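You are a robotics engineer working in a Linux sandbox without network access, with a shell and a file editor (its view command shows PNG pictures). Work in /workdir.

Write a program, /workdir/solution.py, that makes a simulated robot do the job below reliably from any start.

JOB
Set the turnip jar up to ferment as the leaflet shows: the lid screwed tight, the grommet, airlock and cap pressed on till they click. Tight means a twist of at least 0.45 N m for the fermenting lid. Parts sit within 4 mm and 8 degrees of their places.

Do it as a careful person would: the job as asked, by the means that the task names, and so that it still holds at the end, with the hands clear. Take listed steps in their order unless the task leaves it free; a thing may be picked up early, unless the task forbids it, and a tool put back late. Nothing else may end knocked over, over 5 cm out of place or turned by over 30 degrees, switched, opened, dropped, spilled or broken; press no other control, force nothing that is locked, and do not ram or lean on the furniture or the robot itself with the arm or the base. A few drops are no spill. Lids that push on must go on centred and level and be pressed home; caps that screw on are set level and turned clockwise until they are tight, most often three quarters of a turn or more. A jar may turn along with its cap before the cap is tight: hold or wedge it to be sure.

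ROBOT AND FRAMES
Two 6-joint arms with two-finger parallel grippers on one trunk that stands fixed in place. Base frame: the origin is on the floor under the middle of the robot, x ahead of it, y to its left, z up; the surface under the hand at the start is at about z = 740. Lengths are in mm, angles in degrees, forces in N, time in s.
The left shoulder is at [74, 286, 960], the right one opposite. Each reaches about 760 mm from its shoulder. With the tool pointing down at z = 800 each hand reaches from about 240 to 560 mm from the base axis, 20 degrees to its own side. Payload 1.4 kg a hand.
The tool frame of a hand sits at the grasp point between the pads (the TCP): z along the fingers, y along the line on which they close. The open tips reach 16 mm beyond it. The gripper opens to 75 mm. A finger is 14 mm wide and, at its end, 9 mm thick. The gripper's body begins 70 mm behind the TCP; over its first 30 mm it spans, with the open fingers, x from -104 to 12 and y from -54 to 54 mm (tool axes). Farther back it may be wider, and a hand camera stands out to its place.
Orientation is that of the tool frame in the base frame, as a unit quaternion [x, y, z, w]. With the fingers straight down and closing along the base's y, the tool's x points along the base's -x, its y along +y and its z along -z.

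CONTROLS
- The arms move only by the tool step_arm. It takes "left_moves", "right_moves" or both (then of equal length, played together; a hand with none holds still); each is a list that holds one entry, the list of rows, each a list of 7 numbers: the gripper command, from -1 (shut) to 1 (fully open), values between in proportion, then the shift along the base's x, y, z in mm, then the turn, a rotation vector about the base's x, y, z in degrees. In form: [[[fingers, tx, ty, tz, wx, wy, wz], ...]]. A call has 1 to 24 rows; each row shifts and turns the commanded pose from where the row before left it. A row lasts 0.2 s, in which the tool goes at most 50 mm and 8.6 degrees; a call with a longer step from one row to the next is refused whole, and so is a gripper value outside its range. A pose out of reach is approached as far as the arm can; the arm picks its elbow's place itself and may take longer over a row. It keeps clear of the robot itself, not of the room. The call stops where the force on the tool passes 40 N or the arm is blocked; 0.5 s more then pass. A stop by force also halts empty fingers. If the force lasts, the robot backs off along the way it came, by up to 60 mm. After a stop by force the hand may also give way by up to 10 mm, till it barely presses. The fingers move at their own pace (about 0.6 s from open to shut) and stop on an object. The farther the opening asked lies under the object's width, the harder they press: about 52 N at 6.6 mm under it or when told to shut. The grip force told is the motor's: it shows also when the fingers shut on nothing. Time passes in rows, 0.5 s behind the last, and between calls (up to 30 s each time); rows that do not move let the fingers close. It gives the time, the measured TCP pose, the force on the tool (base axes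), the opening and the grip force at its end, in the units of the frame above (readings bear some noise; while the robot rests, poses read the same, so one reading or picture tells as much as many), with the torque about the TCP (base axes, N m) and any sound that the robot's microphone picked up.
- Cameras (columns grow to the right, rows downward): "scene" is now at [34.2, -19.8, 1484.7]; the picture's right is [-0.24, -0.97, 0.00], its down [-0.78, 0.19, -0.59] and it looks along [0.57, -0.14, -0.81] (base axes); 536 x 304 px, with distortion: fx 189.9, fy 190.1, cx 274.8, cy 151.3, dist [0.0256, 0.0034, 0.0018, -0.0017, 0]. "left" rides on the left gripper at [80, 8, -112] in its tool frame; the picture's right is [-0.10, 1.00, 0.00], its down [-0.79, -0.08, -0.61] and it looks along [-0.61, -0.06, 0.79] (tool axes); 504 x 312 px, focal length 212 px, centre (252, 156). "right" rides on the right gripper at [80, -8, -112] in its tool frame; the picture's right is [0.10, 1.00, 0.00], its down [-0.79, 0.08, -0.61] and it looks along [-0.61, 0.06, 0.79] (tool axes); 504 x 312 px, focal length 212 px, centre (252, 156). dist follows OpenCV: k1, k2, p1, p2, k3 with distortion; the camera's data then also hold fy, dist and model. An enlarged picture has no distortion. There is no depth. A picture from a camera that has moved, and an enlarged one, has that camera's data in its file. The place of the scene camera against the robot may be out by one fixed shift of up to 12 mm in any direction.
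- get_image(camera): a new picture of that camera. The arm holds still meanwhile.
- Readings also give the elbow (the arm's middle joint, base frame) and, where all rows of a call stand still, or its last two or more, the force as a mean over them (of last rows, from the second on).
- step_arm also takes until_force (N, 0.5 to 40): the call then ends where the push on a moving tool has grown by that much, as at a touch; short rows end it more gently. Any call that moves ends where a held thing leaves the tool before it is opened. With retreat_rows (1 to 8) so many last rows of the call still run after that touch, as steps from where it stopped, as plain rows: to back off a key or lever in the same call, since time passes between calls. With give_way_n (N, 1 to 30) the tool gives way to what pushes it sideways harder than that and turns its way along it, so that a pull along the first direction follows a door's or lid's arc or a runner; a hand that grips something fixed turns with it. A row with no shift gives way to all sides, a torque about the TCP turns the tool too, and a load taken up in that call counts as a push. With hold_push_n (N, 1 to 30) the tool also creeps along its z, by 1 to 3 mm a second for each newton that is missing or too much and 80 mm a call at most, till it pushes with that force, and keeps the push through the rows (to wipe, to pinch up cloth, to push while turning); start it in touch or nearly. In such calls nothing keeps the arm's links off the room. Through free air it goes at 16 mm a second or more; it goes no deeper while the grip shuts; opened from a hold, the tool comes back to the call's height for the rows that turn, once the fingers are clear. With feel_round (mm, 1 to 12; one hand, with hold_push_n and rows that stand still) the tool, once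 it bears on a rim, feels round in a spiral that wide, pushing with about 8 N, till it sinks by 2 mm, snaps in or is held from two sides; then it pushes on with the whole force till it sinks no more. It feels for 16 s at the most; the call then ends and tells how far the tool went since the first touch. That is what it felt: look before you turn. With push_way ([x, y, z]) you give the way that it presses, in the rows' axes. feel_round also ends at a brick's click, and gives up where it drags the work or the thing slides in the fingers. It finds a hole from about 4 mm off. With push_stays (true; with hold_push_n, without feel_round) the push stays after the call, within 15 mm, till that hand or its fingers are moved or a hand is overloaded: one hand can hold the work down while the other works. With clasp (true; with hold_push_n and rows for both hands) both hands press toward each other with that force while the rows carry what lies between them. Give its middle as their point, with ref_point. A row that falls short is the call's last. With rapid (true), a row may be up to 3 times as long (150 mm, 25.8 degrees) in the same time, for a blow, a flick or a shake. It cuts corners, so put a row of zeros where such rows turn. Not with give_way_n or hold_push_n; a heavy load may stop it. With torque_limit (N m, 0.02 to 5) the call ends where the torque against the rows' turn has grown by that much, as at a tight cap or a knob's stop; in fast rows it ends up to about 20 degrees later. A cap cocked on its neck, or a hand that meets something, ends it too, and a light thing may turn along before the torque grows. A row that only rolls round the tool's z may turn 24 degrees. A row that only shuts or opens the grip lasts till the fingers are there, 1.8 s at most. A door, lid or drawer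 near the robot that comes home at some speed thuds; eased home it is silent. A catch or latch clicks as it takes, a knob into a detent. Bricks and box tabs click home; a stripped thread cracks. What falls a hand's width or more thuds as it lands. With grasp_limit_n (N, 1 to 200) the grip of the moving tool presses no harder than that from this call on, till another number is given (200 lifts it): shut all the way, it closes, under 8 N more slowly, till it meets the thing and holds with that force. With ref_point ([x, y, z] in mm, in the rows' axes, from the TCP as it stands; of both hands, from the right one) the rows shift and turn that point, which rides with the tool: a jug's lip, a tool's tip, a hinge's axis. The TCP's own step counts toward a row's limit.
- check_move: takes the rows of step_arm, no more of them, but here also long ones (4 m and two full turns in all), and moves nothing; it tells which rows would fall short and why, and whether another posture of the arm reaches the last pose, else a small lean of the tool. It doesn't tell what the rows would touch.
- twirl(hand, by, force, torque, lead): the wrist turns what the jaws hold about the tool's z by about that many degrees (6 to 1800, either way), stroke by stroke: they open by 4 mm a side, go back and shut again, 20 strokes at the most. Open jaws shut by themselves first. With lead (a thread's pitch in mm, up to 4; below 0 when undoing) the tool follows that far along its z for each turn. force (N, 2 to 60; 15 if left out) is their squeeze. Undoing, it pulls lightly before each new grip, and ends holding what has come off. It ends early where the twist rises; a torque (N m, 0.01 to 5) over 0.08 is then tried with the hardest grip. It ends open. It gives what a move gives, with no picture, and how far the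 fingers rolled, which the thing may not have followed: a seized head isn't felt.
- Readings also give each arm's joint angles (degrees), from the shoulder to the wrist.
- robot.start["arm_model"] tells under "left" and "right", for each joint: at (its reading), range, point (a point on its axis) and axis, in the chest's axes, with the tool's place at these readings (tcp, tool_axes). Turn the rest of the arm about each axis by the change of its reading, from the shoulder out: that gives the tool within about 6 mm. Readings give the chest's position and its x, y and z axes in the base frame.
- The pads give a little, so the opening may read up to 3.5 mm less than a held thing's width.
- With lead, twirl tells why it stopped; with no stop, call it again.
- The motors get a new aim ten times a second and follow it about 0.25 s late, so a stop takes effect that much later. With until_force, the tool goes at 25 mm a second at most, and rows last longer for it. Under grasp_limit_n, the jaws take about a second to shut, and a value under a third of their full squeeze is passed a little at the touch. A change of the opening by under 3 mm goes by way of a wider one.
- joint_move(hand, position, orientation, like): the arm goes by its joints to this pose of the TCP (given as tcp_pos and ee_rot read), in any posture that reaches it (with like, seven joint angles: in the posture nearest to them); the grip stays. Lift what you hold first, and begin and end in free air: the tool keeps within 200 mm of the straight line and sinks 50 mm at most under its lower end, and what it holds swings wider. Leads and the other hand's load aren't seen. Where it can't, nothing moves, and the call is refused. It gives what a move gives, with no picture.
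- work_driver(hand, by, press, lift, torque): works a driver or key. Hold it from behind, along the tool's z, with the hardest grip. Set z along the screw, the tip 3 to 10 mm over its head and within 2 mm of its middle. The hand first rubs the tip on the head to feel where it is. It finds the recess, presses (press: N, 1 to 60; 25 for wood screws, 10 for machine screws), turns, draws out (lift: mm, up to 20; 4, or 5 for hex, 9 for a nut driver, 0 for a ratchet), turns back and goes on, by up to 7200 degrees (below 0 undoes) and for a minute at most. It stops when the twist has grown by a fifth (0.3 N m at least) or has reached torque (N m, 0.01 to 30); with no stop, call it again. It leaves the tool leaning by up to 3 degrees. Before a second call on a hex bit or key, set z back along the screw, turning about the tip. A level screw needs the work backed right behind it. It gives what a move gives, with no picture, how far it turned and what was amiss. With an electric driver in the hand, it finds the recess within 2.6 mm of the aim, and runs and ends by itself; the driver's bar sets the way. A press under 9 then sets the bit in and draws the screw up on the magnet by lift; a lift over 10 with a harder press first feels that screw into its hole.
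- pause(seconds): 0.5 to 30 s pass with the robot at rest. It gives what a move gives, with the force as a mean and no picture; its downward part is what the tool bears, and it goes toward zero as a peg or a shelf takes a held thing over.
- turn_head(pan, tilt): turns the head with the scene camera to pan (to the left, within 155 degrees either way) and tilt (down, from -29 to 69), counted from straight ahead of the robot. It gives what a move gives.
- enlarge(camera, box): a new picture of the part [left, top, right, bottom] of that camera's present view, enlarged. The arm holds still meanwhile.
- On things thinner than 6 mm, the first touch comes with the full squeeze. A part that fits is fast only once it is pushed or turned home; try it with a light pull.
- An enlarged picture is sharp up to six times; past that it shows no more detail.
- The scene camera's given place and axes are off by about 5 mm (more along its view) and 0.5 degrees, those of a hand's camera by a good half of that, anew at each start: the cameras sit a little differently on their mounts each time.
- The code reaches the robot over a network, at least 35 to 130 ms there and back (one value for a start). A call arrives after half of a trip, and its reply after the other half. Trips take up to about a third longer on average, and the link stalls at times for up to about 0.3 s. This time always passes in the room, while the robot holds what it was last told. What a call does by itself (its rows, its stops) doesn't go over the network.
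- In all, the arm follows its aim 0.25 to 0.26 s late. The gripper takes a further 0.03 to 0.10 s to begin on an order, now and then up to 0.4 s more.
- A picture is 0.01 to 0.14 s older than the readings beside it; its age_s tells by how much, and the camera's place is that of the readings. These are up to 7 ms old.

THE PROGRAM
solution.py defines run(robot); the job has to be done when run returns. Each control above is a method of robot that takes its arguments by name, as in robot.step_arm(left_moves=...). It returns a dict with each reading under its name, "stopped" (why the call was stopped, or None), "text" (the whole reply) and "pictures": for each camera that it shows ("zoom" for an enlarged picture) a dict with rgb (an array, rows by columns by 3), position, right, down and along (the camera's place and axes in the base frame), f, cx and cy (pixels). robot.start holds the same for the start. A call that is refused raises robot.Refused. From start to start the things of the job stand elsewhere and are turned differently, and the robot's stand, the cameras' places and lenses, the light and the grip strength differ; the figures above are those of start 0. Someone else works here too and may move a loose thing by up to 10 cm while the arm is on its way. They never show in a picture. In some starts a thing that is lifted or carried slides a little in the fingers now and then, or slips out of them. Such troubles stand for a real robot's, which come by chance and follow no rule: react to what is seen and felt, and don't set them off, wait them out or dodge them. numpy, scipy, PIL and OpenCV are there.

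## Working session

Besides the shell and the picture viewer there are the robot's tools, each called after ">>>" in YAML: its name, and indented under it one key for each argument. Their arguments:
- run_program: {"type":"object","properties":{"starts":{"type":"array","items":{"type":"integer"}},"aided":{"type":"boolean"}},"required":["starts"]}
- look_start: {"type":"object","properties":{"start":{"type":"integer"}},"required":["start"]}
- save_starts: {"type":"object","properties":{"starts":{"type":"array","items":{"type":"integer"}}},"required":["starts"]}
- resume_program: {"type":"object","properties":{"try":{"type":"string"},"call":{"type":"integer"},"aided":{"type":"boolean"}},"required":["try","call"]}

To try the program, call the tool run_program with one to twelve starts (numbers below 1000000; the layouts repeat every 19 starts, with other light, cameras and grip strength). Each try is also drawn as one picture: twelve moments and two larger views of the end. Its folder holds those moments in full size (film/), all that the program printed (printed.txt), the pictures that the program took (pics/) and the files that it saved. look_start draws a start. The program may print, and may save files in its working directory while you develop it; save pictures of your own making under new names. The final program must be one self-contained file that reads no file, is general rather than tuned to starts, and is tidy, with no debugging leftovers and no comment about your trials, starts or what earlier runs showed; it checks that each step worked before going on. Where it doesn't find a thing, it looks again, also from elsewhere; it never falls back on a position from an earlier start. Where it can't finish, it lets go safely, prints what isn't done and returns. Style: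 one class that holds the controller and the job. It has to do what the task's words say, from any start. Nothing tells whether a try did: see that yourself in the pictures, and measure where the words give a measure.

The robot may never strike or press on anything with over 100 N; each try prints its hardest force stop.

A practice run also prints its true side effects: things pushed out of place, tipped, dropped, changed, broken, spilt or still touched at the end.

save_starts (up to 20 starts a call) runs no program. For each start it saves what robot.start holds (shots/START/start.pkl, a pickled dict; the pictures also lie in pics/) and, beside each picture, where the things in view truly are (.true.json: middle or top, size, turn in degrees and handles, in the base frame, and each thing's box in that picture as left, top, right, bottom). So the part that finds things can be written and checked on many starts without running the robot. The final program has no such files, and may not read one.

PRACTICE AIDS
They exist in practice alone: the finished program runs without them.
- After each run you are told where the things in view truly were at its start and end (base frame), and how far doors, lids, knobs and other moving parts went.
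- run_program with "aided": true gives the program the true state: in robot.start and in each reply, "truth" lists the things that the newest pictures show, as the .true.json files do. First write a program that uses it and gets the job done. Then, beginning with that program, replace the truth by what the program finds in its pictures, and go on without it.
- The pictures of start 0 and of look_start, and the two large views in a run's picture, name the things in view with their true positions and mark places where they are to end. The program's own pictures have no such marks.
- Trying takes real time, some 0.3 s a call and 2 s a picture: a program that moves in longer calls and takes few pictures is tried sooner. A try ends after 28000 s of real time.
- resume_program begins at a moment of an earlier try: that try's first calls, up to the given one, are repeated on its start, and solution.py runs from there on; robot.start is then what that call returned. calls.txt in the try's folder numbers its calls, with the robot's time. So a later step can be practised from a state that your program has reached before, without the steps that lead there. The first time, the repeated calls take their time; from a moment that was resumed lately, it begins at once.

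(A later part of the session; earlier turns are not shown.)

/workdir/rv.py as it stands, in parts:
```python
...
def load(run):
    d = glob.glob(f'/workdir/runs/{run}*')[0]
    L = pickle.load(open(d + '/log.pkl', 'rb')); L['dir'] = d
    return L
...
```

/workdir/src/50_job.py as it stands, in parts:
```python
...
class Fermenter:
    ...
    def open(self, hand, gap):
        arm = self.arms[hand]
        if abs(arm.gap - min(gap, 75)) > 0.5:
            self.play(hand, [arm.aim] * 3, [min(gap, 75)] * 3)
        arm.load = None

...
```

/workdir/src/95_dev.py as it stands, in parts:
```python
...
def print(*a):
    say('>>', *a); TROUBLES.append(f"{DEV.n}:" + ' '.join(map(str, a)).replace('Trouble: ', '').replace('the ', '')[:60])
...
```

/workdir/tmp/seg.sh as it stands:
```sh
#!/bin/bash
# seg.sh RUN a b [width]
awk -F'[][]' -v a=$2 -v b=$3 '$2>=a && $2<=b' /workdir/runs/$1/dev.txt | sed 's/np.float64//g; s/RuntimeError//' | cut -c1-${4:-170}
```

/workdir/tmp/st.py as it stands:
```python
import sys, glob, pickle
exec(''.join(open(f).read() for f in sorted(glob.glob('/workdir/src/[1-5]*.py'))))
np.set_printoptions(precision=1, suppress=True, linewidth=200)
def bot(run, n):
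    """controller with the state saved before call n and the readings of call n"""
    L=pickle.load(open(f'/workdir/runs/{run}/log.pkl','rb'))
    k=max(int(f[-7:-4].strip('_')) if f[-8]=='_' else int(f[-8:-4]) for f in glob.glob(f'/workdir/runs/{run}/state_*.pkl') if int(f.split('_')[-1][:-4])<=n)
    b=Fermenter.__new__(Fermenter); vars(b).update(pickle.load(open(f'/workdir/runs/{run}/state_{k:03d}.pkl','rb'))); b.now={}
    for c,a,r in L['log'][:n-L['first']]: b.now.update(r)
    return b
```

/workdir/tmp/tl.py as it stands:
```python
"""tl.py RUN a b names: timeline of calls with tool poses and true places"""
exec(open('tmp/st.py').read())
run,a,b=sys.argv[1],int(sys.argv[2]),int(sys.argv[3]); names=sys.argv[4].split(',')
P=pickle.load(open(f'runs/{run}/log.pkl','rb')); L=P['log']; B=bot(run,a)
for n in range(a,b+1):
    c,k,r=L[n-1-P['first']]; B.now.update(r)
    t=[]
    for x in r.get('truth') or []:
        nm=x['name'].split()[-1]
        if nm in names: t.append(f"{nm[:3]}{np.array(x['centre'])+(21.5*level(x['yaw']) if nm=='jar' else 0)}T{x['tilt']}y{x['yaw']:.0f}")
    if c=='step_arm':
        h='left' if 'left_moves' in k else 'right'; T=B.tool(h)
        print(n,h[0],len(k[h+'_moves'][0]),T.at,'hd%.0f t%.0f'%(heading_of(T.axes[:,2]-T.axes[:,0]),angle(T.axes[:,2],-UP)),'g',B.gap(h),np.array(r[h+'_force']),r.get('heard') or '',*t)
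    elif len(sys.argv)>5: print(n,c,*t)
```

```bash
cd /workdir && python tmp/tl.py 036_start46 608 624 cap,cup,grommet; python - <<'E'
import pickle
L=pickle.load(open('/workdir/runs/036_start46/log.pkl','rb'))['log']
print(L[613][2]['text'][:1200])
print([t for t in L[613][2]['truth'] if 'cup' in t['name']])
E
```

```text
608 r 16 [ 608.8   -2.  1007.3] hd30 t53 g 41.1 [3.8 1.8 3. ]  gro[610.   1. 914.]T0y-9 cup[610.   1. 940.]T0y91 cap[610.   4. 999.]T2y64
609 r 14 [609.3  -2.2 994.8] hd30 t53 g 41.1 [-5.7 -3.  -3.1]  gro[610.   1. 914.]T0y-9 cup[610.   1. 940.]T0y91 cap[611.   4. 986.]T2y64
612 r 14 [611.4  -2.5 994.3] hd30 t50 g 41.1 [3.1 1.5 0.8]  gro[610.   1. 914.]T0y-9 cup[610.   1. 940.]T0y91 cap[613.   3. 985.]T0y63
613 r 14 [610.   -4.2 988.8] hd30 t51 g 41.1 [5.  2.6 3.6]  gro[610.   1. 914.]T0y-9 cup[610.   1. 940.]T0y91 cap[611.   1. 980.]T0y64
614 r 22 [607.9  -4.6 981.6] hd30 t49 g 41.1 [-2.2 -1.5  0.2] pop gro[610.   1. 913.]T0y-9 cup[609.   1. 940.]T0y91 cap[609.   1. 974.]T2y64
615 r 3 [608.3  -4.9 983. ] hd30 t49 g 41.1 [5.5 3.7 2.2]  gro[610.   1. 913.]T0y-9 cup[609.   1. 940.]T0y91 cap[609.   1. 974.]T2y64
616 r 3 [608.1  -4.4 982.5] hd30 t49 g 56.0 [-0.3  0.6  0.5]  gro[610.   1. 913.]T0y-9 cup[610.   1. 940.]T0y91 cap[609.   1. 973.]T0y64
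617 r 18 [ 609.8   -5.6 1009.6] hd30 t51 g 56.0 [-1.5 -1.1 -0.6]  gro[610.   1. 913.]T0y-9 cup[610.   1. 940.]T0y91 cap[609.   1. 973.]T0y64
618 r 3 [ 609.2   -5.8 1007. ] hd30 t50 g 16.2 [ 0.4  0.2 -0.1]  gro[610.   1. 913.]T0y-9 cup[610.   1. 940.]T0y91 cap[609.   1. 973.]T0y64
619 r 14 [606.5  -5.  996.7] hd30 t49 g 16.2 [6.1 3.7 3.3] snap gro[610.   1. 913.]T0y-9 cup[610.   1. 940.]T0y91 cap[610.   1. 973.]T0y64
620 r 11 [ 609.6   -3.8 1004.4] hd30 t50 g 16.2 [2.9 2.1 1. ]  gro[610.   1. 913.]T0y-9 cup[610.   1. 940.]T0y91 cap[609.   1. 973.]T0y64
621 r 12 [ 606.2   -6.7 1000.1] hd30 t50 g 16.2 [2.9 1.9 1. ]  gro[610.   1. 913.]T0y-9 cup[610.   1. 940.]T0y91 cap[609.   1. 973.]T0y64
622 r 8 [610.9  -2.5 996.3] hd30 t51 g 16.2 [3.6 1.7 1.6]  gro[610.   1. 913.]T0y-9 cup[610.   1. 940.]T0y91 cap[610.   1. 973.]T0y64
623 r 3 [611.   -2.5 996.2] hd30 t51 g 16.2 [0.  0.5 0.1]  gro[610.   1. 913.]T0y-9 cup[610.   1. 940.]T0y91 cap[610.   1. 973.]T0y64
624 r 17 [ 612.7   -1.5 1026.7] hd30 t50 g 16.2 [-3.8 -2.8 -1.5]  gro[610.   1. 913.]T0y-9 cup[610.   1. 940.]T0y91 cap[609.   1. 973.]T0y64
time_s: 1285.8
left_tcp_pos: [290.5, 373.4, 1100.1]
left_ee_rot: [-0.097, 0.948, 0.033, 0.3]
left_force: [-0.6, -0.1, -0.2]
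left_moment: [0.03, 0.03, -0.03]
left_finger_gap: 74.6
left_grip_force: 0.1
left_joint angles: [-19.4, -22.9, 0.0, 98.6, 69.3, 85.8, -6.4]
left_elbow: [-15.4, 270.6, 1201.8]
right_tcp_pos: [605.8, -0.9, 986.6]
right_ee_rot: [-0.224, 0.881, 0.124, 0.399]
right_force: [-2.2, -1.5, 0.2]
right_moment: [0.03, -0.01, 0.0]
right_finger_gap: 41.1
right_grip_force: 49.1
right_joint angles: [27.9, 49.4, 0.0, 44.1, 37.1, 87.3, 0.7]
right_elbow: [254.4, -198.4, 1132.2]
right joints allow a turn about the tool's z of: [120.0, -120.0]
chest position: [0.1, -0.1, 960.2]
chest axes: [[1.0, 0.0, 0.0], [0.0, 1.0, 0.0], [0.0, 0.0, 1.0]]
head pan, tilt: [-0.1, 60.0]
heard: pop
stops so far: 11
[{'name': 'airlock cup', 'centre': [609.0, 1.0, 940.0], 'size': [36.0, 36.0, 68.0], 'yaw': 91.0, 'tilt': 0, 'foot_top_z': [906.0, 974.0]}]
```

```bash
cd /workdir && ls -t *.py tmp/*.py | head -40 | tr '\n' ' '; echo; ls runs | tr '\n' ' ' | cut -c1-2500; echo; grep -l "pop" runs/*/dev.txt | tr '\n' ' '
```

```text
solution.py tmp/e1.py tmp/g9.py pt.py tmp/ed.py tmp/rj.py tmp/tl.py tmp/rel.py tmp/ht.py tmp/track3.py tmp/track2.py tmp/track.py tmp/hv2.py tmp/hv.py tmp/x1.py tmp/pathclr.py tmp/clr.py tmp/guard.py tmp/hk.py tmp/x.py tmp/xlib.py tmp/st.py tmp/blk.py tmp/52_job_old.py tmp/p2.py tmp/s4.py tmp/s3.py sv.py calib_prof.py tmp/v2.py vt.py tmp/mk.py tmp/v1.py tmp/b4.py tmp/b3.py ev.py tmp/b2.py tmp/b1.py tmp/e3.py tmp/j1.py 
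001_start0 003_start6 004_start1 004_start6 005_start1 005_start6 006_start6 007_start6 008_start0 008_start14 008_start15 008_start17 008_start18 008_start2 008_start4 008_start5 008_start8 008_start9 009_start0 009_start25 009_start44 010_start6 011_start6 012_start6 013_start6 014_start6 015_start6 016_start6 017_start6 018_start6 019_start6 020_start6 021_start6 022_start6 023_start2 023_start4 023_start6 023_start9 024_start11 024_start13 024_start6 024_start7 025_start6 026_start6 027_start6 028_start6 029_start6 030_start6 031_start0 031_start14 031_start18 031_start9 032_start0 033_start0 034_start0 035_start0 035_start4 035_start8 035_start9 036_start38 036_start46 036_start47 036_start55 

runs/023_start6/dev.txt runs/024_start11/dev.txt runs/024_start13/dev.txt runs/024_start6/dev.txt runs/027_start6/dev.txt runs/031_start9/dev.txt runs/036_start46/dev.txt 
```

```bash
cd /workdir && cat tmp/xlib.py; echo ------; cat tmp/x.py; echo -----; cat tmp/x1.py | head -50; for r in 025 026 027 028; do echo == $r; cut -c1-150 runs/${r}_start6/dev.txt | tail -22; done | head -100
```

```text
def zs(b): return ' '.join('%s%.0f' % (n[0] + n[2], z) + ('/%d' % t if t > 1 else '') for n, z, t in stackz(b))
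def rep(b, tag, hand=None, at=None):
    say(tag, zs(b), *( (b.tool(hand).at - at, b.now[hand + '_force'], b.now[hand + '_moment']) if hand else ()))
def push(b, hand, at, axes, force, rows=2, wiggle=0.5):
    posture = b.solve(hand, at, axes)
    before, n = zs(b), b.snaps * 2 - b.clicks
    path = b.pushing(hand, [posture] * rows, [force] * rows)
    if rows == 4: path = path + np.outer([wiggle, -wiggle, -wiggle, 0], SHAKE * b.friction(hand, posture))
    b.play(hand, path, bearing=True)
    if zs(b) != before or n != b.snaps * 2 - b.clicks: rep(b, 'F%.0f' % force, hand, at)
def to_mouth(b, name):
    hand = b.fetch(name)
    axes = b.plan_onward(hand).axes_there
    at, axes = b.bring_over(hand, axes, PARTS[name].meet)
    return hand, at, axes
def tips_on(b, hand, name, seat, axes, gap, above):
    top = seat.at + SHAPES[name].height / 2 * UP
    at = top + 7 * UP - axes @ PAD
    b.ease(hand, at + (above + 8) * UP, axes, 2.5)
    b.open(hand, gap)
    b.ease(hand, at + (above + 2) * UP, axes, 2.0, within=1.5)
    b.play(hand, b.tremble(hand, b.line(hand, at, axes, 1.5), 3, 1.1))
    b.arms[hand].load = Data(name=name, at=PAD - 7 * UP @ axes, axis=UP @ axes)
    rep(b, 'tips on ' + name, hand, at)
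    return at
def ramp_up(b, hand, at, axes, top, stop=True):
    s = b.snaps
    for f in range(1, top + 1):
        push(b, hand, at, axes, f)
        if stop and b.snaps > s: break
    say('== down from', f)
    for f in range(f - 3, -1, -3): push(b, hand, at, axes, f)
    b.relax(hand); b.arms[hand].load = None
    b.shift(hand, 25 * UP, 0.3)
    rep(b, 'off')
def set_on(b, name):
    hand, at, axes = to_mouth(b, name)
    b.enter(hand, at, axes, PARTS[name].meet)
    high = b.height_over(hand, at)
    rep(b, 'entered', hand, at)
    b.relax(hand)
    b.open(hand, PARTS[name].width + 14)
    rep(b, 'let go')
    return hand, axes, high
------

def zs(b): return ' '.join('%s%.0f' % (n[0] + n[2], z) + ('/%d' % t if t > 1 else '') for n, z, t in stackz(b))
def rep(b, tag, hand=None, at=None):
    say(tag, zs(b), *( (b.tool(hand).at - at, b.now[hand + '_force'], b.now[hand + '_moment']) if hand else ()))
def push(b, hand, at, axes, force, rows=2, wiggle=0.5):
    posture = b.solve(hand, at, axes)
    before, n = zs(b), b.snaps * 2 - b.clicks
    path = b.pushing(hand, [posture] * rows, [force] * rows)
    if rows == 4: path = path + np.outer([wiggle, -wiggle, -wiggle, 0], SHAKE * b.friction(hand, posture))
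    b.play(hand, path, bearing=True)
    if zs(b) != before or n != b.snaps * 2 - b.clicks: rep(b, 'F%.0f' % force, hand, at)
def to_mouth(b, name):
    hand = b.fetch(name)
    axes = b.plan_onward(hand).axes_there
    at, axes = b.bring_over(hand, axes, PARTS[name].meet)
    return hand, at, axes
def tips_on(b, hand, name, seat, axes, gap, above):
    top = seat.at + SHAPES[name].height / 2 * UP
    at = top + 7 * UP - axes @ PAD
    b.ease(hand, at + (above + 8) * UP, axes, 2.5)
    b.open(hand, gap)
    b.ease(hand, at + (above + 2) * UP, axes, 2.0, within=1.5)
    b.play(hand, b.tremble(hand, b.line(hand, at, axes, 1.5), 3, 1.1))
    b.arms[hand].load = Data(name=name, at=PAD - 7 * UP @ axes, axis=UP @ axes)
    rep(b, 'tips on ' + name, hand, at)
    return at
def ramp_up(b, hand, at, axes, top, stop=True):
    s = b.snaps
    for f in range(1, top + 1):
        push(b, hand, at, axes, f)
        if stop and b.snaps > s: break
    say('== down from', f)
    for f in range(f - 3, -1, -3): push(b, hand, at, axes, f)
    b.relax(hand); b.arms[hand].load = None
    b.shift(hand, 25 * UP, 0.3)
    rep(b, 'off')
def set_on(b, name):
    hand, at, axes = to_mouth(b, name)
    b.enter(hand, at, axes, PARTS[name].meet)
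    high = b.height_over(hand, at)
    rep(b, 'entered', hand, at)
    b.relax(hand)
    b.open(hand, PARTS[name].width + 14)
    rep(b, 'let go')
    return hand, axes, high
def gk(b): return [(x['centre'], x['tilt']) for x in b.now['truth'] if short(x) == 'gasket'] + [(x['centre'][:2], x['yaw']) for x in b.now['truth'] if short(x) == 'jar']
def experiment(b):
    hand, at, axes = to_mouth(b, 'gasket')
    for e in ((0, 0), (2.5, 0), (-2.5, 0), (0, 2.5), (0, -2.5), (2.5, 2.5), (-2.5, -2.5), (-2.5, 2.5), (2.5, -2.5)):
        a = at + [*e, 0]
        b.ease(hand, a + 11.5 * UP, axes, 2.0, within=1.5)
        b.hook_in(hand, a, axes)
        say('X', e, b.tool(hand).at - at, b.now[hand + '_force'], gk(b))
        b.relax(hand)
        b.play(hand, b.tremble(hand, b.line(hand, at + 17 * UP, axes, 3), 3))
        b.ease(hand, at + 16.5 * UP, axes, 2.0)
        b.check_load(hand); b.check_seat(hand, b.jar)
        at, axes = b.holding(hand, b.seat('gasket'), axes)
-----
def experiment(b):
    b.things = []; b.edge = 200
    def go(hand, q): b.sweep(hand, [q]); b.arms[hand].parked = False
    for h in SIDES: go(h, inverse(h, np.array([290, 375 * SIDES[h], 1100]), tool(12 * SIDES[h], 35)))
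    b.call('turn_head', pan=0, tilt=45); b.snap('scene')
    out = []
    for at, heading, tilt, gap in (((400, 0, 1080), 0, 45, 75), ((400, -30, 1100), -90, 30, 75), ((430, 40, 1100), -20, 5, 75), ((400, 0, 1080), -30, 90, 75)):
        q = inverse('left', np.array(at, float), tool(heading, tilt))
        if not np.isfinite(strain(q)): say('skip', at, q); continue
        go('left', q); b.open('left', gap); b.play('left', b.tremble('left', q[None]))
        t = b.tool('left'); pts = t.at + hand_balls(75)[:, :3] @ t.axes.T
        p = b.snap('scene', np.vstack([pts + 50, pts - 50]))
        p['position'] = p['position'] + b.base_of('scene').at
        out.append((p, b.joints('left')))
    pickle.dump(out, open('hand.pkl', 'wb'))
== 025
[360] refit lid sc0.85/0.63 [413.1   7.2 896.3] T0.8 err[ 0.1 -2.8  1.3] T0 y-156 
[360] --- step 6 cup 697s cpu3
[362] enter True [ 0.1  0.3 13. ] 19
[362] entered [('gro', 915.0, 2), ('cup', 953.0, 1)] [ 0.1  0.3 13. ] [0.2, -0.2, -0.8] [0.0, -0.03, -0.06] 34.8
[363] at5 [('gro', 915.0, 1), ('cup', 950.0, 1)] [ 0.6 -0.1  9.5] [0.1, 0.5, 0.6] [0.0, -0.02, -0.02] 34.8
[364] F0 [('gro', 915.0, 1), ('cup', 950.0, 1)] [ 0.6 -0.1  9.3] [1.7, 1.2, 1.9] [-0.03, 0.06, -0.01] 34.8
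[365] F1 [('gro', 915.0, 1), ('cup', 947.0, 1)] [ 0.4 -0.   6.6] [2.7, 2.1, 2.4] [-0.06, 0.01, -0.02] 34.8
[366] F2 [('gro', 915.0, 1), ('cup', 947.0, 1)] [0.2 0.1 6.1] [1.2, 0.8, 2.3] [-0.04, 0.02, -0.03] 34.8
[367] F3 [('gro', 915.0, 1), ('cup', 947.0, 1)] [-0.1  0.3  6. ] [1.1, 2.1, 2.0] [-0.02, 0.01, -0.02] 34.8
[368] F4 [('gro', 915.0, 1), ('cup', 946.0, 1)] [-0.1  0.2  5. ] [1.4, -0.1, 2.2] [-0.01, 0.01, -0.02] 34.8
[369] F5 [('gro', 915.0, 1), ('cup', 945.0, 1)] [ 0.3 -0.3  3.4] [0.2, 0.4, 2.7] [0.06, -0.01, -0.04] 34.8
[370] F6 [('gro', 915.0, 0), ('cup', 942.0, 1)] [-0.  -0.5  0.9] [2.6, 1.9, 5.1] [-0.01, -0.03, -0.03] 34.8
[371] F7 [('gro', 915.0, 0), ('cup', 942.0, 1)] [-0.2 -0.3  0.4] [-0.6, -1.4, 3.4] [0.05, -0.04, -0.02] 34.8
[372] HEARD snap [1.2, 0.5, 4.2]
[372] F8 [('gro', 914.0, 1), ('cup', 941.0, 1)] [-0.4 -0.2 -0.9] [1.2, 0.5, 4.2] [0.03, -0.02, 0.01] 34.8
[373] F2 [('gro', 915.0, 1), ('cup', 941.0, 1)] [0.6 0.2 0.4] [-3.2, -2.3, 0.4] [0.06, -0.06, -0.02] 34.8
[374] F0 [('gro', 915.0, 1), ('cup', 941.0, 1)] [0.6 0.6 1. ] [-0.6, -0.2, -1.3] [0.0, 0.01, 0.03] 34.8
[375] F-2 [('gro', 915.0, 1), ('cup', 941.0, 1)] [0.5 1.2 1.5] [0.0, 0.6, -0.9] [0.03, 0.02, 0.0] 34.8
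[376] F-4 [('gro', 915.0, 1), ('cup', 942.0, 1)] [1.3 0.8 2. ] [-0.6, -1.1, -2.9] [-0.01, -0.02, 0.0] 34.8
[377] F-6 [('gro', 918.0, 1), ('cup', 945.0, 1)] [1.7 0.9 5.2] [-2.4, -2.4, -4.8] [0.03, 0.02, -0.02] 34.8
[378] F-8 [('gro', 919.0, 1), ('cup', 946.0, 1)] [1.7 0.9 6.6] [-0.2, -1.1, -4.9] [-0.02, 0.05, -0.02] 34.8
[379] END cpu3
== 026
[437] F-8 go917 cp944 [1.4 0.9 5. ] [-1.3, -2.6, -5.2] [-0.04, 0.07, 0.0]
[438] F-10 go956/9 cp982/9 [19.1 16.1 41.8] [0.2, -1.2, -2.3] [-0.03, 0.08, 0.0]
[439] relaxed go956/10 cp982/10 [20.1 15.5 41.8] [-0.6, 0.7, -0.9] [0.01, 0.01, -0.04]
[442] sight lid sc0.88/0.65 [411.7   6.7 896.4] T0.8 err[-1.3 -3.3  1.4] T0 y-156
[445] load sc0.79/0.63 n1 gap 35.1 [ 4.7  0.2 14.1] phi33 [413.5   7.1 969.7] T0.2 err[ 0.5 -2.9  1.7] T1 y-43
[446] refit lid sc0.80/0.69 [412.    7.8 896.6] T0.8 err[-1.  -2.2  1.6] T0 y-156 
[450] enter True [-0.1 -0.5  9.6] 19
[451] == up to 16
[452] F2 go916 [ 0.4 -0.4  1.8] [2.7, 2.4, 2.8] [-0.04, 0.0, 0.0]
[455] F5 go915 [ 0.3 -1.2  1.2] [2.1, 0.4, 2.2] [-0.01, -0.05, 0.01]
[457] F7 go914 [-0.2 -1.  -0.1] [1.1, 1.4, 4.8] [-0.01, -0.02, 0.03]
[466] == down
[474] == pull
[477] F-6 go915 [1.  0.1 2.4] [-0.3, -0.9, -3.3] [-0.03, 0.04, -0.01]
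[478] F-8 go916 [1.3 1.  3.7] [-1.6, -0.9, -5.0] [-0.05, 0.07, -0.02]
[479] F-10 go949/9 [16.4 14.2 35.8] [0.8, 0.8, -1.8] [-0.01, 0.09, -0.01]
[480] relaxed go953/9 [18.7 15.  38.4] [0.9, 0.7, 0.2] [0.06, -0.03, -0.03]
[483] sight lid sc0.88/0.70 [411.7   6.7 896.9] T0.9 err[-1.3 -3.3  1.9] T0 y-156
[486] load sc0.79/0.64 n1 gap 35.1 [ 4.6  0.1 14.3] phi33 [410.7   4.9 968.3] T0.6 err[ 1.7 -3.1  1.3] T1 y-43
[487] refit lid sc0.77/0.71 [413.3   6.7 896.4] T0.8 err[ 0.3 -3.3  1.4] T0 y-156 
[491] enter True [-2.2 -0.7 11.2] 19
[492] END cpu5
== 027
[515] tips on cap go914 cp940/2 cp974/2 [ 1.3 -0.   3.8] [5.1, 3.4, 7.3] [-0.09, 0.0, -0.02]
[519] F4 go914 cp940 cp974/2 [0.5 0.3 3.1] [0.9, 0.9, 6.3] [0.02, -0.07, 0.01]
[520] F5 go914 cp940 cp974 [0.4 0.1 2.8] [-0.5, -1.7, 6.7] [0.0, -0.09, -0.01]
[521] F6 go914 cp940 cp973 [-0.2  0.2  2.4] [-1.9, -1.9, 6.3] [0.01, -0.12, 0.02]
[528] HEARD pop [-2.3, -0.9, 12.2]
[528] F13 go913 cp940 cp973 [ 0.4 -2.3  1. ] [-2.3, -0.9, 12.2] [0.01, -0.14, -0.02]
[532] HEARD snap [-0.5, -0.2, 19.7]
[532] F17 go913 cp940 cp973 [-1.3 -3.  -0.1] [-0.5, -0.2, 19.7] [-0.07, -0.14, -0.02]
[533] HEARD pop [-1.0, 0.3, 20.4]
[533] F18 go913 cp940 cp973 [-1.2 -3.6 -0.8] [-1.0, 0.3, 20.4] [-0.08, -0.16, -0.02]
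[537] == down from 22
[542] F7 go914 cp940 cp973 [-0.5 -1.1  2.1] [1.8, 0.9, 9.1] [-0.04, -0.06, 0.03]
[543] HEARD snap [4.2, 3.0, 11.1]
[543] F4 go914 cp940 cp974 [-0.2 -0.6  2.7] [4.2, 3.0, 11.1] [-0.13, -0.03, 0.0]
[544] F1 go914 cp940/2 cp974/2 [ 1.2 -1.1  3.1] [1.1, 1.6, 5.3] [-0.12, -0.03, 0.0]
[546] off go914 cp940 cp973
[550] refit cap sc0.88/1.00 [413.9   7.2 974.3] T0.7 err[ 0.9 -2.8  1.3] T0 y-32 
[552] grasp cap gap 41.0 [-0.2 -0.3  2.3] [1.5, 0.6, -0.3]
[552] == pull
[555] HEARD pop [0.4, 0.5, -3.2]
[555] F-6 go914 cp941 cp986/3 [ 4.7  3.7 13.4] [0.4, 0.5, -3.2] [-0.04, 0.06, -0.05]
[555] END cpu15
== 028
[198] X (-2.5, 0) [-0.4  1.   0.1] [-0.8, -0.1, -0.4] [([410.0, 11.0, 888.0], 0), ([407.0, 32.0], -81.0)]
[202] load sc0.96/0.77 n1 gap 9.9 [  1.1 -39.8  11.9] phi24 [407.8   6.5 906.3] T0.4 err[-3.2 -5.5  0.3] T1 y-114
[203] refit jar sc0.78/0.61 [406.6   4.3 815.4] T0.3 err[-3.8 -6.4  0.4] T0 y-81 
[210] X (0, 2.5) [2.2 0.  5.8] [-2.3, 0.9, -0.9] [([413.0, 10.0, 894.0], 2), ([407.0, 32.0], -81.0)]
[214] load sc0.96/0.77 n1 gap 9.9 [  1.1 -39.8  12.1] phi24 [407.5   4.6 908.2] T0.7 err[-3.5 -6.4  0.2] T1 y-114
[215] refit jar sc0.78/0.62 [406.8   4.  815.3] T0.3 err[-3.6 -6.8  0.3] T0 y-81 
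[221] X (0, -2.5) [ 3.6 -3.8  6.7] [0.8, -1.3, 1.9] [([414.0, 6.0, 895.0], 1), ([407.0, 32.0], -81.0)]
[225] load sc0.96/0.78 n1 gap 9.9 [  1.3 -39.8  12. ] phi24 [406.1   4.2 906. ] T0.2 err[-2.9 -4.8 -0. ] T1 y-114
[226] refit jar sc0.77/0.62 [407.2   5.  815.3] T0.3 err[-3.2 -5.8  0.3] T0 y-81 
[232] X (2.5, 2.5) [ 4.6 -0.6  5.9] [-0.3, 0.0, 1.0] [([415.0, 9.0, 895.0], 1), ([407.0, 32.0], -81.0)]
[236] load sc0.96/0.78 n1 gap 9.9 [  1.8 -39.8  12.2] phi24 [408.2   4.8 903.7] T0.1 err[-2.8 -5.2  0.7] T1 y-114
[237] refit jar sc0.77/0.61 [407.    4.8 815.4] T0.4 err[-3.4 -6.   0.4] T0 y-81 
[243] X (-2.5, -2.5) [-5.1 -6.2  5.5] [-1.3, 1.8, 2.0] [([405.0, 3.0, 895.0], 1), ([407.0, 32.0], -81.0)]
[247] load sc0.96/0.77 n1 gap 9.9 [  1.2 -39.5  11.9] phi24 [405.9   4.3 908.5] T0.3 err[-2.1 -4.7  0.5] T1 y-114
[248] refit jar sc0.80/0.61 [407.5   5.5 815.3] T0.2 err[-2.9 -5.3  0.3] T0 y-81 
[256] X (-2.5, 2.5) [ 0.6 -0.3  6. ] [-1.7, 1.4, 2.6] [([412.0, 11.0, 894.0], 1), ([407.0, 32.0], -81.0)]
[260] load sc0.96/0.77 n1 gap 9.9 [  1.4 -39.8  12.2] phi24 [407.7   5.1 903.3] T0.3 err[-2.3 -3.9  0.3] T1 y-114
[261] refit jar sc0.79/0.61 [407.4   5.7 815.3] T0.3 err[-2.9 -5.   0.3] T0 y-81 
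[269] X (2.5, -2.5) [ 5.1 -4.4  5.8] [-2.1, 1.8, 1.1] [([417.0, 7.0, 895.0], 1), ([407.0, 32.0], -81.0)]
[273] load sc0.96/0.77 n1 gap 9.9 [  1.2 -39.7  12.2] phi24 [407.3   6.2 905.7] T0.1 err[-2.7 -5.8  0.7] T1 y-114
[274] refit jar sc0.77/0.62 [407.    4.6 815.4] T0.3 err[-3.3 -6.2  0.4] T0 y-81 
[274] END cpu8
```

```bash
cd /workdir && python tmp/tl.py 036_start38 170 193 gasket,jar | cut -c1-150; tmp/seg.sh 036_start38 166 262 170 | grep -v survey | cut -c1-170
```

```text
170 l 14 [521.5  -6.9 912.2] hd-41 t35 g 9.9 [ 2.7 -1.7 -0.5]  jar[549.5  17.  815. ]T0y78 gas[548.  14. 898.]T2y-110
173 l 14 [525.6  -6.4 920.8] hd-40 t36 g 9.9 [-0.6 -0.3 -0.6]  jar[549.5  17.  815. ]T0y78 gas[552.  15. 906.]T1y-110
176 l 13 [524.1  -5.4 913.6] hd-40 t35 g 9.9 [ 3.2 -1.3  0.2]  jar[549.5  17.  815. ]T0y78 gas[551.  17. 899.]T1y-110
177 l 16 [519.7  -7.4 929.9] hd-42 t36 g 9.9 [-3.5  1.5 -0.2]  jar[549.5  17.  815. ]T0y78 gas[545.  13. 910.]T7y-110
178 l 16 [519.7  -6.7 915.4] hd-42 t35 g 9.9 [ 2.7 -2.3  1. ]  jar[549.5  17.  815. ]T0y78 gas[544.  14. 895.]T7y-110
179 l 16 [529.3  -1.  918.3] hd-41 t36 g 9.9 [-6.7  0.3 -2.3]  jar[550.5  17.  815. ]T0y78 gas[552.  17. 899.]T7y-110
180 l 16 [537.1   7.5 907.1] hd-38 t36 g 9.9 [ 3.3 -2.5  1. ]  jar[550.5  17.  815. ]T0y78 gas[563.  31. 896.]T5y-108
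181 l 16 [530.4   2.4 906.8] hd-39 t36 g 9.9 [2.3 0.9 1.1]  jar[550.5  17.  815. ]T0y78 gas[558.  27. 895.]T5y-108
182 l 16 [521.9  -6.9 928. ] hd-42 t36 g 9.9 [-2.1  1.1 -0.3]  jar[550.5  17.  815. ]T0y78 gas[547.  14. 910.]T5y-109
183 l 16 [519.3  -6.6 913.3] hd-42 t35 g 9.9 [-1.2  0.5 -0.9]  jar[550.5  17.  815. ]T0y78 gas[544.  15. 895.]T5y-110
184 l 16 [542.   13.  915.8] hd-39 t36 g 9.9 [ 1.3 -0.4 -0.6]  jar[550.5  17.  815. ]T0y78 gas[567.  36. 900.]T2y-108
185 l 16 [538.1   7.3 906.5] hd-38 t36 g 9.9 [ 1.4 -0.8  0.7]  jar[550.5  17.  815. ]T0y78 gas[564.  30. 896.]T6y-108
186 l 16 [530.9   2.  906.4] hd-39 t36 g 9.9 [0.6 2.3 0.2]  jar[550.5  17.  815. ]T0y78 gas[558.  27. 895.]T5y-108
187 l 22 [530.4   2.4 905.8] hd-39 t36 g 9.9 [ 2.8 -1.6  2. ]  jar[549.5  17.  815. ]T0y78 gas[558.  27. 895.]T5y-108
188 l 22 [528.8   3.2 905.9] hd-39 t36 g 9.9 [1.4 0.2 2.5]  jar[549.5  17.  815. ]T0y78 gas[557.  28. 895.]T5y-108
189 l 15 [529.7   2.8 906.5] hd-39 t36 g 9.9 [-0.7  1.5 -0.1]  jar[549.5  17.  815. ]T0y78 gas[557.  28. 895.]T5y-109
190 l 9 [529.1   2.7 905.2] hd-39 t36 g 9.9 [0.  1.5 3.2]  jar[549.5  17.  815. ]T0y78 gas[557.  28. 895.]T5y-108
191 l 3 [530.3   3.5 906.5] hd-39 t36 g 9.9 [ 2.9 -1.8  1. ]  jar[549.5  17.  815. ]T0y78 gas[557.  28. 895.]T5y-108
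192 l 3 [533.6   7.8 907. ] hd-38 t36 g 23.4 [ 2.9 -0.3  0.8]  jar[549.5  16.  815. ]T0y78 gas[557.  30. 895.]T0y-107
193 l 11 [533.4   6.1 952.2] hd-39 t36 g 23.5 [-2.8  2.3 -2.3]  jar[549.5  16.  815. ]T0y78 gas[557.  30. 895.]T0y-107
[166] load sc0.94/0.85 n1 gap 9.9 [ 1.5 39.5 13.9] phi36 [531.9 179.  807.4] T1.9 err[ 3.9  4.  -0.6] T3 y-90
[166] onward left L4 a-40 r0 tilt35 cost0.7 to hd-40 
[168] sight jar sc0.64/0.48 [553.   17.5 815.2] T1.0 err[3.5 0.5 0.2] T0 y78
[171] load sc0.93/0.85 n1 gap 9.9 [ 1.7 39.4 13.9] phi36 [551.5  18.5 898.9] T0.7 err[3.5 4.5 0.9] T2 y-110
[172] refit jar sc0.78/0.38 [553.5  19.5 817.6] T0.9 err[4.  2.5 2.6] T0 y78 
[174] load sc0.93/0.85 n1 gap 9.9 [ 1.6 39.  13.8] phi36 [555.4  18.8 907.8] T0.4 err[3.4 3.8 1.8] T1 y-110
[175] refit jar sc0.73/0.52 [553.3  19.1 816.3] T0.9 err[3.8 2.1 1.3] T0 y78 
[187]   lean 3.0 2.5 [6.8 8.5 0.4] [2.8, -1.6, 2.0] [559.6  28.7 893.7] T1.3 err[ 1.6  1.7 -1.3] T5 y-108
[188]   lean 3.0 4.5 [5.2 9.3 1.1] [1.4, 0.2, 2.5] [558.1  29.3 893.8] T1.2 err[ 1.1  1.3 -1.2] T5 y-108
[188] enter False [5.2 9.3 3.7] 7.5
[190]   lean 4.0  [5.5 8.8 3. ] [0.0, 1.5, 3.2] [558.4  28.8 893.1] T1.3 err[ 1.4  0.8 -1.9] T5 y-108
[194] refit jar sc0.58/0.22 [551.1  16.7 817. ] T0.6 err[1.6 0.7 2. ] T0 y78 
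[194] confirm gasket sc0.90/1.00 off [ 8.9 14.4  5.9] [560.   31.1 895.8] T1.1 err[3.  1.1 0.8] T0 y-107
[194] RAISE step ('the gasket has not gone home') sc0.90/1.00
[194] >> Trouble: the gasket has not gone home
[197] --- step 3 gasket 405s cpu48
[209] inspect gasket sc0.92/1.00 [560.6  32.8 895.7] T0.8 err[3.6 2.8 0.7] T0 y-107
[209] pick gasket hd-20 left L4 a40 r0 tilt35 cost-1.3 to hd0 
[213] inspect gasket sc0.93/0.96 [561.1  34.4 896.2] T0.8 err[4.1 4.4 1.2] T0 y-107
[218] grasp gasket gap 9.9 [-3.  -6.6 -2.8] [-1.7, -1.3, 0.2]
[220] load sc0.92/0.77 n6 gap 9.9 [  0.6 -40.    5.4] phi24 [557.4  32.  949.5] T11.2 err[4.4 6.  0.5] T11 y-111
[220] onward left L4 a40 r0 tilt30 cost2.9 to hd0 
[222] sight jar sc0.81/0.84 [552.9  20.7 815.7] T0.6 err[3.5 3.6 0.7] T0 y78
[222] RAISE step ('the left arm does not reach there') sc0.81/0.84
[222] >> Trouble: the left arm does not reach there
[224] --- step 3 gasket 450s cpu53
[233] onward left L4 a40 r0 tilt30 cost5.7 to hd20 
[235] sight jar sc0.83/0.80 [552.7  20.4 814.8] T0.8 err[ 3.2  3.3 -0.2] T0 y78
[238] load sc0.92/0.77 n1 gap 9.9 [  0.7 -40.1   7. ] phi21 [552.8  21.7 892.2] T3.0 err[3.8 4.7 1.2] T4 y-71
[239] refit jar sc0.84/0.46 [553.2  20.5 817.6] T0.6 err[3.7 3.5 2.6] T0 y78 
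[241] load sc0.91/0.77 n1 gap 9.6 [  1.  -40.2   6.9] phi21 [552.7  19.4 905.3] T0.2 err[4.7 6.4 1.3] T1 y-72
[242] refit jar sc0.75/0.62 [554.1  22.  816.3] T0.7 err[4.7 4.9 1.3] T0 y78 
[245] RAISE enter ('the left arm does not reach there') sc0.75/0.62
[245] >> Trouble: the left arm does not reach there
[247] --- step 3 gasket 489s cpu57
[257] onward left L4 a40 r0 tilt20 cost9.3 to hd-40 STOPOVER [332.5  48.  744.8] [0. 0. 1.]
[259] load sc0.94/0.76 n1 gap 9.6 [  0.8 -40.2   8.3] phi17 [333.   50.1 771.2] T3.4 err[0.  3.1 0.2] T3 y-131
```

```bash
cd /workdir && python tmp/tl.py 036_start46 222 238 gasket,jar | cut -c1-150; tmp/seg.sh 036_start46 215 242 170 | grep -v survey | cut -c1-170; python tmp/tl.py 036_start47 262 274 gasket,jar | cut -c1-150;  python tmp/tl.py 036_start47 304 316 gasket,jar | cut -c1-150; tmp/seg.sh 036_start47 206 320 170 | grep "refit\|sight\|load" | cut -c1-170
```

```text
222 l 11 [589.  -14.1 910.1] hd-40 t45 g 9.7 [-2.2  1.9 -1.8]  jar[618.5  11.  815. ]T0y0 gas[617.   9. 896.]T1y-122
223 l 11 [591.3 -13.5 913.8] hd-40 t46 g 9.7 [ 2.4 -1.3  0.5]  jar[618.5  11.  815. ]T0y0 gas[620.  11. 900.]T1y-122
224 l 10 [589.  -12.4 915.4] hd-40 t46 g 9.7 [-0.7  0.4 -2.1]  jar[618.5  11.  815. ]T0y0 gas[618.  12. 901.]T1y-122
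225 l 16 [588.  -13.8 930.3] hd-40 t46 g 9.7 [ 2.  -0.7  1. ]  jar[618.5  11.  815. ]T0y0 gas[615.   8. 911.]T7y-122
226 l 16 [587.5 -14.2 918.4] hd-40 t45 g 9.7 [ 0.5  0.2 -0.3]  jar[618.5  11.  815. ]T0y0 gas[614.   8. 900.]T7y-121
227 l 16 [608.3   9.5 914.3] hd-37 t45 g 9.7 [-3.1  1.8 -1.5]  jar[618.5  11.  815. ]T0y0 gas[635.  33. 897.]T4y-119
228 l 16 [607.2   4.6 907.2] hd-37 t47 g 9.7 [-1.3  0.2 -0.8]  jar[618.5  11.  815. ]T0y0 gas[636.  32. 896.]T4y-119
229 l 16 [596.3  -5.7 906.8] hd-39 t46 g 9.7 [-1.8  2.4  1.4]  jar[618.5  11.  815. ]T0y0 gas[626.  21. 895.]T3y-120
230 l 16 [587.7 -14.9 927.6] hd-40 t46 g 9.7 [ 1.5 -0.1  0.2]  jar[618.5  11.  815. ]T0y0 gas[615.   7. 909.]T7y-122
231 l 16 [585.5 -14.5 913.3] hd-40 t45 g 9.7 [ 0.4  0.6 -0.4]  jar[618.5  11.  815. ]T0y0 gas[613.   8. 894.]T7y-121
232 l 16 [608.1   8.4 917.7] hd-37 t46 g 9.7 [-0.2 -0.6 -0.1]  jar[618.5  11.  815. ]T0y0 gas[635.  33. 901.]T4y-119
233 l 16 [604.2   4.3 907.3] hd-38 t46 g 9.7 [0.9 0.2 1.2]  jar[618.5  11.  815. ]T0y0 gas[633.  31. 896.]T4y-119
234 l 16 [594.8  -7.1 906.4] hd-40 t46 g 9.7 [-0.2  2.6  0.6]  jar[618.5  11.  815. ]T0y0 gas[625.  20. 895.]T3y-121
235 l 22 [590.   -7.9 906.1] hd-40 t45 g 9.7 [ 3.4 -1.5  3.7]  jar[618.5  11.  815. ]T0y0 gas[620.  18. 895.]T3y-121
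236 l 22 [587.1  -7.9 906.2] hd-40 t45 g 9.6 [-6.   3.3  1. ]  jar[618.5  11.  815. ]T0y0 gas[617.  18. 895.]T3y-121
237 l 18 [590.3 -12.5 907.3] hd-40 t46 g 9.6 [-2.7  1.8 -0.3]  jar[618.5  11.  815. ]T0y0 gas[620.  13. 895.]T2y-121
238 l 9 [589.9 -11.6 905.3] hd-40 t46 g 9.7 [-2.3  0.9  3.6]  jar[618.5  11.  815. ]T0y0 gas[620.  13. 894.]T2y-121
[215] load sc0.93/0.86 n1 gap 9.7 [ 2.8 39.7 12.1] phi46 [581.6 161.8 803.7] T3.0 err[-0.4  3.8 -0.3] T4 y-92
[215] onward left L4 a-40 r0 tilt45 cost1.5 to hd-40 
[217] sight jar sc0.79/0.53 [619.5   9.9 814.6] T1.0 err[ 1.  -1.1 -0.4] T0 y0
[220] load sc0.92/0.87 n1 gap 9.7 [ 2.5 40.  12.1] phi46 [619.6   9.9 901.3] T0.3 err[1.6 2.9 1.3] T1 y-122
[221] refit jar sc0.70/0.45 [619.9  12.8 816.1] T0.8 err[1.4 1.8 1.1] T0 y0 
[235]   lean 3.0 2.5 [0.4 4.9 0.8] [3.4, -1.5, 3.7] [620.   18.1 893.6] T0.6 err[ 0.   0.1 -1.4] T3 y-121
[236]   lean 3.0 4.5 [-2.5  4.9  1.1] [-6.0, 3.3, 1.0] [617.1  18.1 893.6] T0.6 err[ 0.1  0.1 -1.4] T3 y-121
[236] enter False [-2.5  4.9  4.5] 7.5
[238]   lean 4.0  [0.3 1.2 3.6] [-2.3, 0.9, 3.6] [619.9  14.1 892.3] T0.5 err[-0.1  1.1 -1.7] T2 y-121
[242] refit jar sc0.67/0.12 [618.4  11.3 817.3] T0.6 err[-0.1  0.3  2.3] T0 y0 
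[242] confirm gasket sc0.89/1.00 off [0.8 0.2 3.5] [620.7  13.  892.6] T4.8 err[1.7 0.  0.6] T5 y-121
[242] RAISE step ('the gasket has not gone home') sc0.89/1.00
[242] >> Trouble: the gasket has not gone home
262 r 16 [463.6 -22.2 914.5] hd38 t30 g 9.9 [-0.3  0.3 -0.3]  jar[433.8  15.5 815. ]T0y-88 gas[440.  14. 899.]T8y-122
263 r 16 [463.3 -22.4 912.9] hd38 t30 g 9.9 [-1.5 -2.1  1.3]  jar[433.8  15.5 815. ]T0y-88 gas[440.  14. 897.]T9y-122
264 r 16 [459.5 -17.2 913.2] hd37 t30 g 9.9 [ 1.3 -3.1  2.5]  jar[434.5  17.6 815. ]T0y-86 gas[438.  18. 897.]T9y-123
265 r 16 [460.5 -17.2 905. ] hd40 t31 g 9.9 [ 0.3 -2.3  3.6]  jar[436.2  17.6 815. ]T0y-84 gas[438.  19. 895.]T1y-122
266 r 16 [462.4 -18.6 904.2] hd40 t30 g 9.9 [ 0.8 -0.4  5.6]  jar[436.2  17.6 815. ]T0y-84 gas[438.  19. 895.]T1y-122
267 r 16 [464.4 -21.5 917. ] hd38 t30 g 9.9 [2.2 2.5 1.1]  jar[436.2  17.6 815. ]T0y-84 gas[441.  15. 901.]T8y-122
268 r 16 [463.2 -22.7 909.7] hd38 t30 g 9.9 [-0.7  1.   1.4]  jar[436.2  17.6 815. ]T0y-84 gas[440.  14. 894.]T9y-122
269 r 16 [460.7 -19.6 910.9] hd38 t30 g 9.9 [ 2.2 -3.1  2.7]  jar[436.2  18.6 815. ]T0y-84 gas[440.  15. 895.]T9y-123
270 r 16 [458.6 -17.5 898.9] hd41 t30 g 9.9 [ 1.2 -1.7  2.3]  jar[436.2  18.6 815. ]T0y-84 gas[436.  19. 889.]T1y-122
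271 r 16 [460.6 -20.3 898.3] hd40 t30 g 9.9 [1.5 1.1 2.5]  jar[436.2  18.6 815. ]T0y-84 gas[436.  19. 889.]T1y-122
272 r 10 [460.  -19.1 898.6] hd40 t30 g 9.9 [-1.7 -1.5 -0.2]  jar[436.2  18.6 815. ]T0y-84 gas[436.  19. 889.]T1y-122
273 r 9 [460.2 -20.6 897.9] hd40 t30 g 9.9 [-2.2 -1.5  4.2]  jar[436.2  18.6 815. ]T0y-84 gas[436.  19. 889.]T1y-122
274 r 3 [460.6 -20.3 898.6] hd40 t30 g 9.9 [-0.8 -0.5 -0.1]  jar[436.2  18.6 815. ]T0y-84 gas[436.  19. 889.]T1y-122
304 l 10 [395.2  12.  930.3] hd-80 t29 g 9.7 [-1.2  0.9 -0.7]  jar[435.9  17.6 815. ]T0y-85 gas[434.  15. 914.]T4y-127
305 l 14 [394.5  12.  917.4] hd-80 t29 g 9.7 [ 0.1  1.2 -1.3]  jar[435.9  17.6 815. ]T0y-85 gas[433.  15. 900.]T4y-127
308 l 14 [395.7  14.1 918.4] hd-80 t32 g 9.7 [-0.4  0.3 -0.3]  jar[435.9  17.6 815. ]T0y-85 gas[435.  17. 902.]T1y-127
309 l 16 [395.9  13.8 931.6] hd-82 t32 g 9.7 [-0.2 -0.3 -0.2]  jar[435.9  17.6 815. ]T0y-85 gas[433.  17. 909.]T7y-126
310 l 16 [395.1  15.3 919.1] hd-82 t31 g 9.7 [ 0.5 -0.8  0.1]  jar[435.9  17.6 815. ]T0y-85 gas[432.  18. 897.]T8y-126
311 l 16 [403.4  14.9 920.7] hd-82 t32 g 9.7 [-3.9  0.9  0.3]  jar[435.9  17.6 815. ]T0y-85 gas[438.  16. 899.]T7y-126
312 l 16 [412.8  16.3 908.7] hd-79 t32 g 9.8 [0.9 0.1 0. ]  jar[435.9  17.6 815. ]T0y-85 gas[453.  19. 896.]T7y-126
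313 l 16 [403.6  15.  908. ] hd-79 t32 g 9.7 [ 0.7 -0.1 -1. ]  jar[435.9  17.6 815. ]T0y-85 gas[445.  19. 895.]T6y-126
314 l 10 [403.9  15.  908.5] hd-80 t32 g 9.7 [ 1.6  0.5 -0.3]  jar[435.9  17.6 815. ]T0y-85 gas[445.  19. 895.]T5y-126
315 l 9 [403.1  15.2 907.4] hd-80 t31 g 9.7 [1.6 0.1 3. ]  jar[435.9  17.6 815. ]T0y-85 gas[445.  19. 895.]T5y-126
316 l 3 [404.8  16.5 908.3] hd-79 t32 g 9.8 [-1.1  0.8  0.1]  jar[435.9  17.6 815. ]T0y-85 gas[445.  19. 895.]T5y-126
[208] load sc0.93/0.79 n1 gap 9.9 [  0.7 -40.   12.8] phi24 [482.9 208.5 805.9] T1.7 err[ 2.9 -1.5 -0.1] T1 y-91
[211] sight jar sc0.82/0.73 [434.3  12.7 816.1] T1.5 err[ 0.6 -3.8  1.1] T0 y-88
[214] load sc0.93/0.78 n1 gap 9.9 [  0.8 -39.6  12.6] phi24 [433.3  12.9 905.9] T0.4 err[ 2.3 -1.1  1.9] T1 y-121
[215] refit jar sc0.69/0.64 [435.5  14.4 816.7] T0.8 err[ 1.7 -2.1  1.7] T0 y-88 
[227] refit jar sc0.64/0.44 [435.   13.6 819.7] T0.4 err[ 1.2 -1.9  4.7] T0 y-88 
[251] load sc0.94/0.81 n1 gap 9.9 [ 1.  39.5 10.9] phi30 [438.3  12.4 937.3] T0.8 err[ 2.3 -5.6  1.3] T0 y-121
[253] sight jar sc0.74/0.76 [435.8  12.4 815.4] T1.1 err[ 2.1 -3.1  0.4] T0 y-88
[256] load sc0.94/0.80 n1 gap 9.9 [ 0.9 39.3 10.6] phi30 [435.   12.4 901.9] T0.4 err[ 3.  -5.6  0.9] T1 y-121
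[257] refit jar sc0.65/0.64 [441.2  14.8 812.8] T1.0 err[ 7.4 -0.7 -2.2] T0 y-88 
[259] load sc0.94/0.81 n1 gap 9.9 [ 1.  39.4 10.9] phi30 [441.1  14.7 903.8] T0.2 err[ 3.1 -5.3  0.8] T1 y-122
[260] refit jar sc0.71/0.62 [440.1  14.7 812.7] T0.5 err[ 6.3 -0.9 -2.3] T0 y-88 
[277] refit jar sc0.83/0.18 [442.8  17.2 812.1] T0.2 err[ 6.5 -1.4 -2.9] T0 y-84 
[301] load sc0.92/0.87 n1 gap 9.7 [ 2.4 40.4 15.6] phi29 [438.7  16.  934.5] T2.9 err[ 1.7 -1.   1.5] T4 y-127
[303] sight jar sc0.61/0.62 [435.5  14.  815.2] T1.3 err[-0.3 -3.6  0.2] T0 y-85
[306] load sc0.92/0.87 n1 gap 9.7 [ 2.9 40.2 15. ] phi31 [434.6  14.3 901.9] T2.7 err[ 1.6 -0.7  1.9] T4 y-127
[307] refit jar sc0.70/0.40 [436.4  15.9 817.7] T1.0 err[ 0.5 -1.7  2.7] T0 y-85 
[319] refit jar sc0.78/0.23 [433.5  14.3 818.1] T0.8 err[-0.8 -3.3  3.1] T0 y-84 
```

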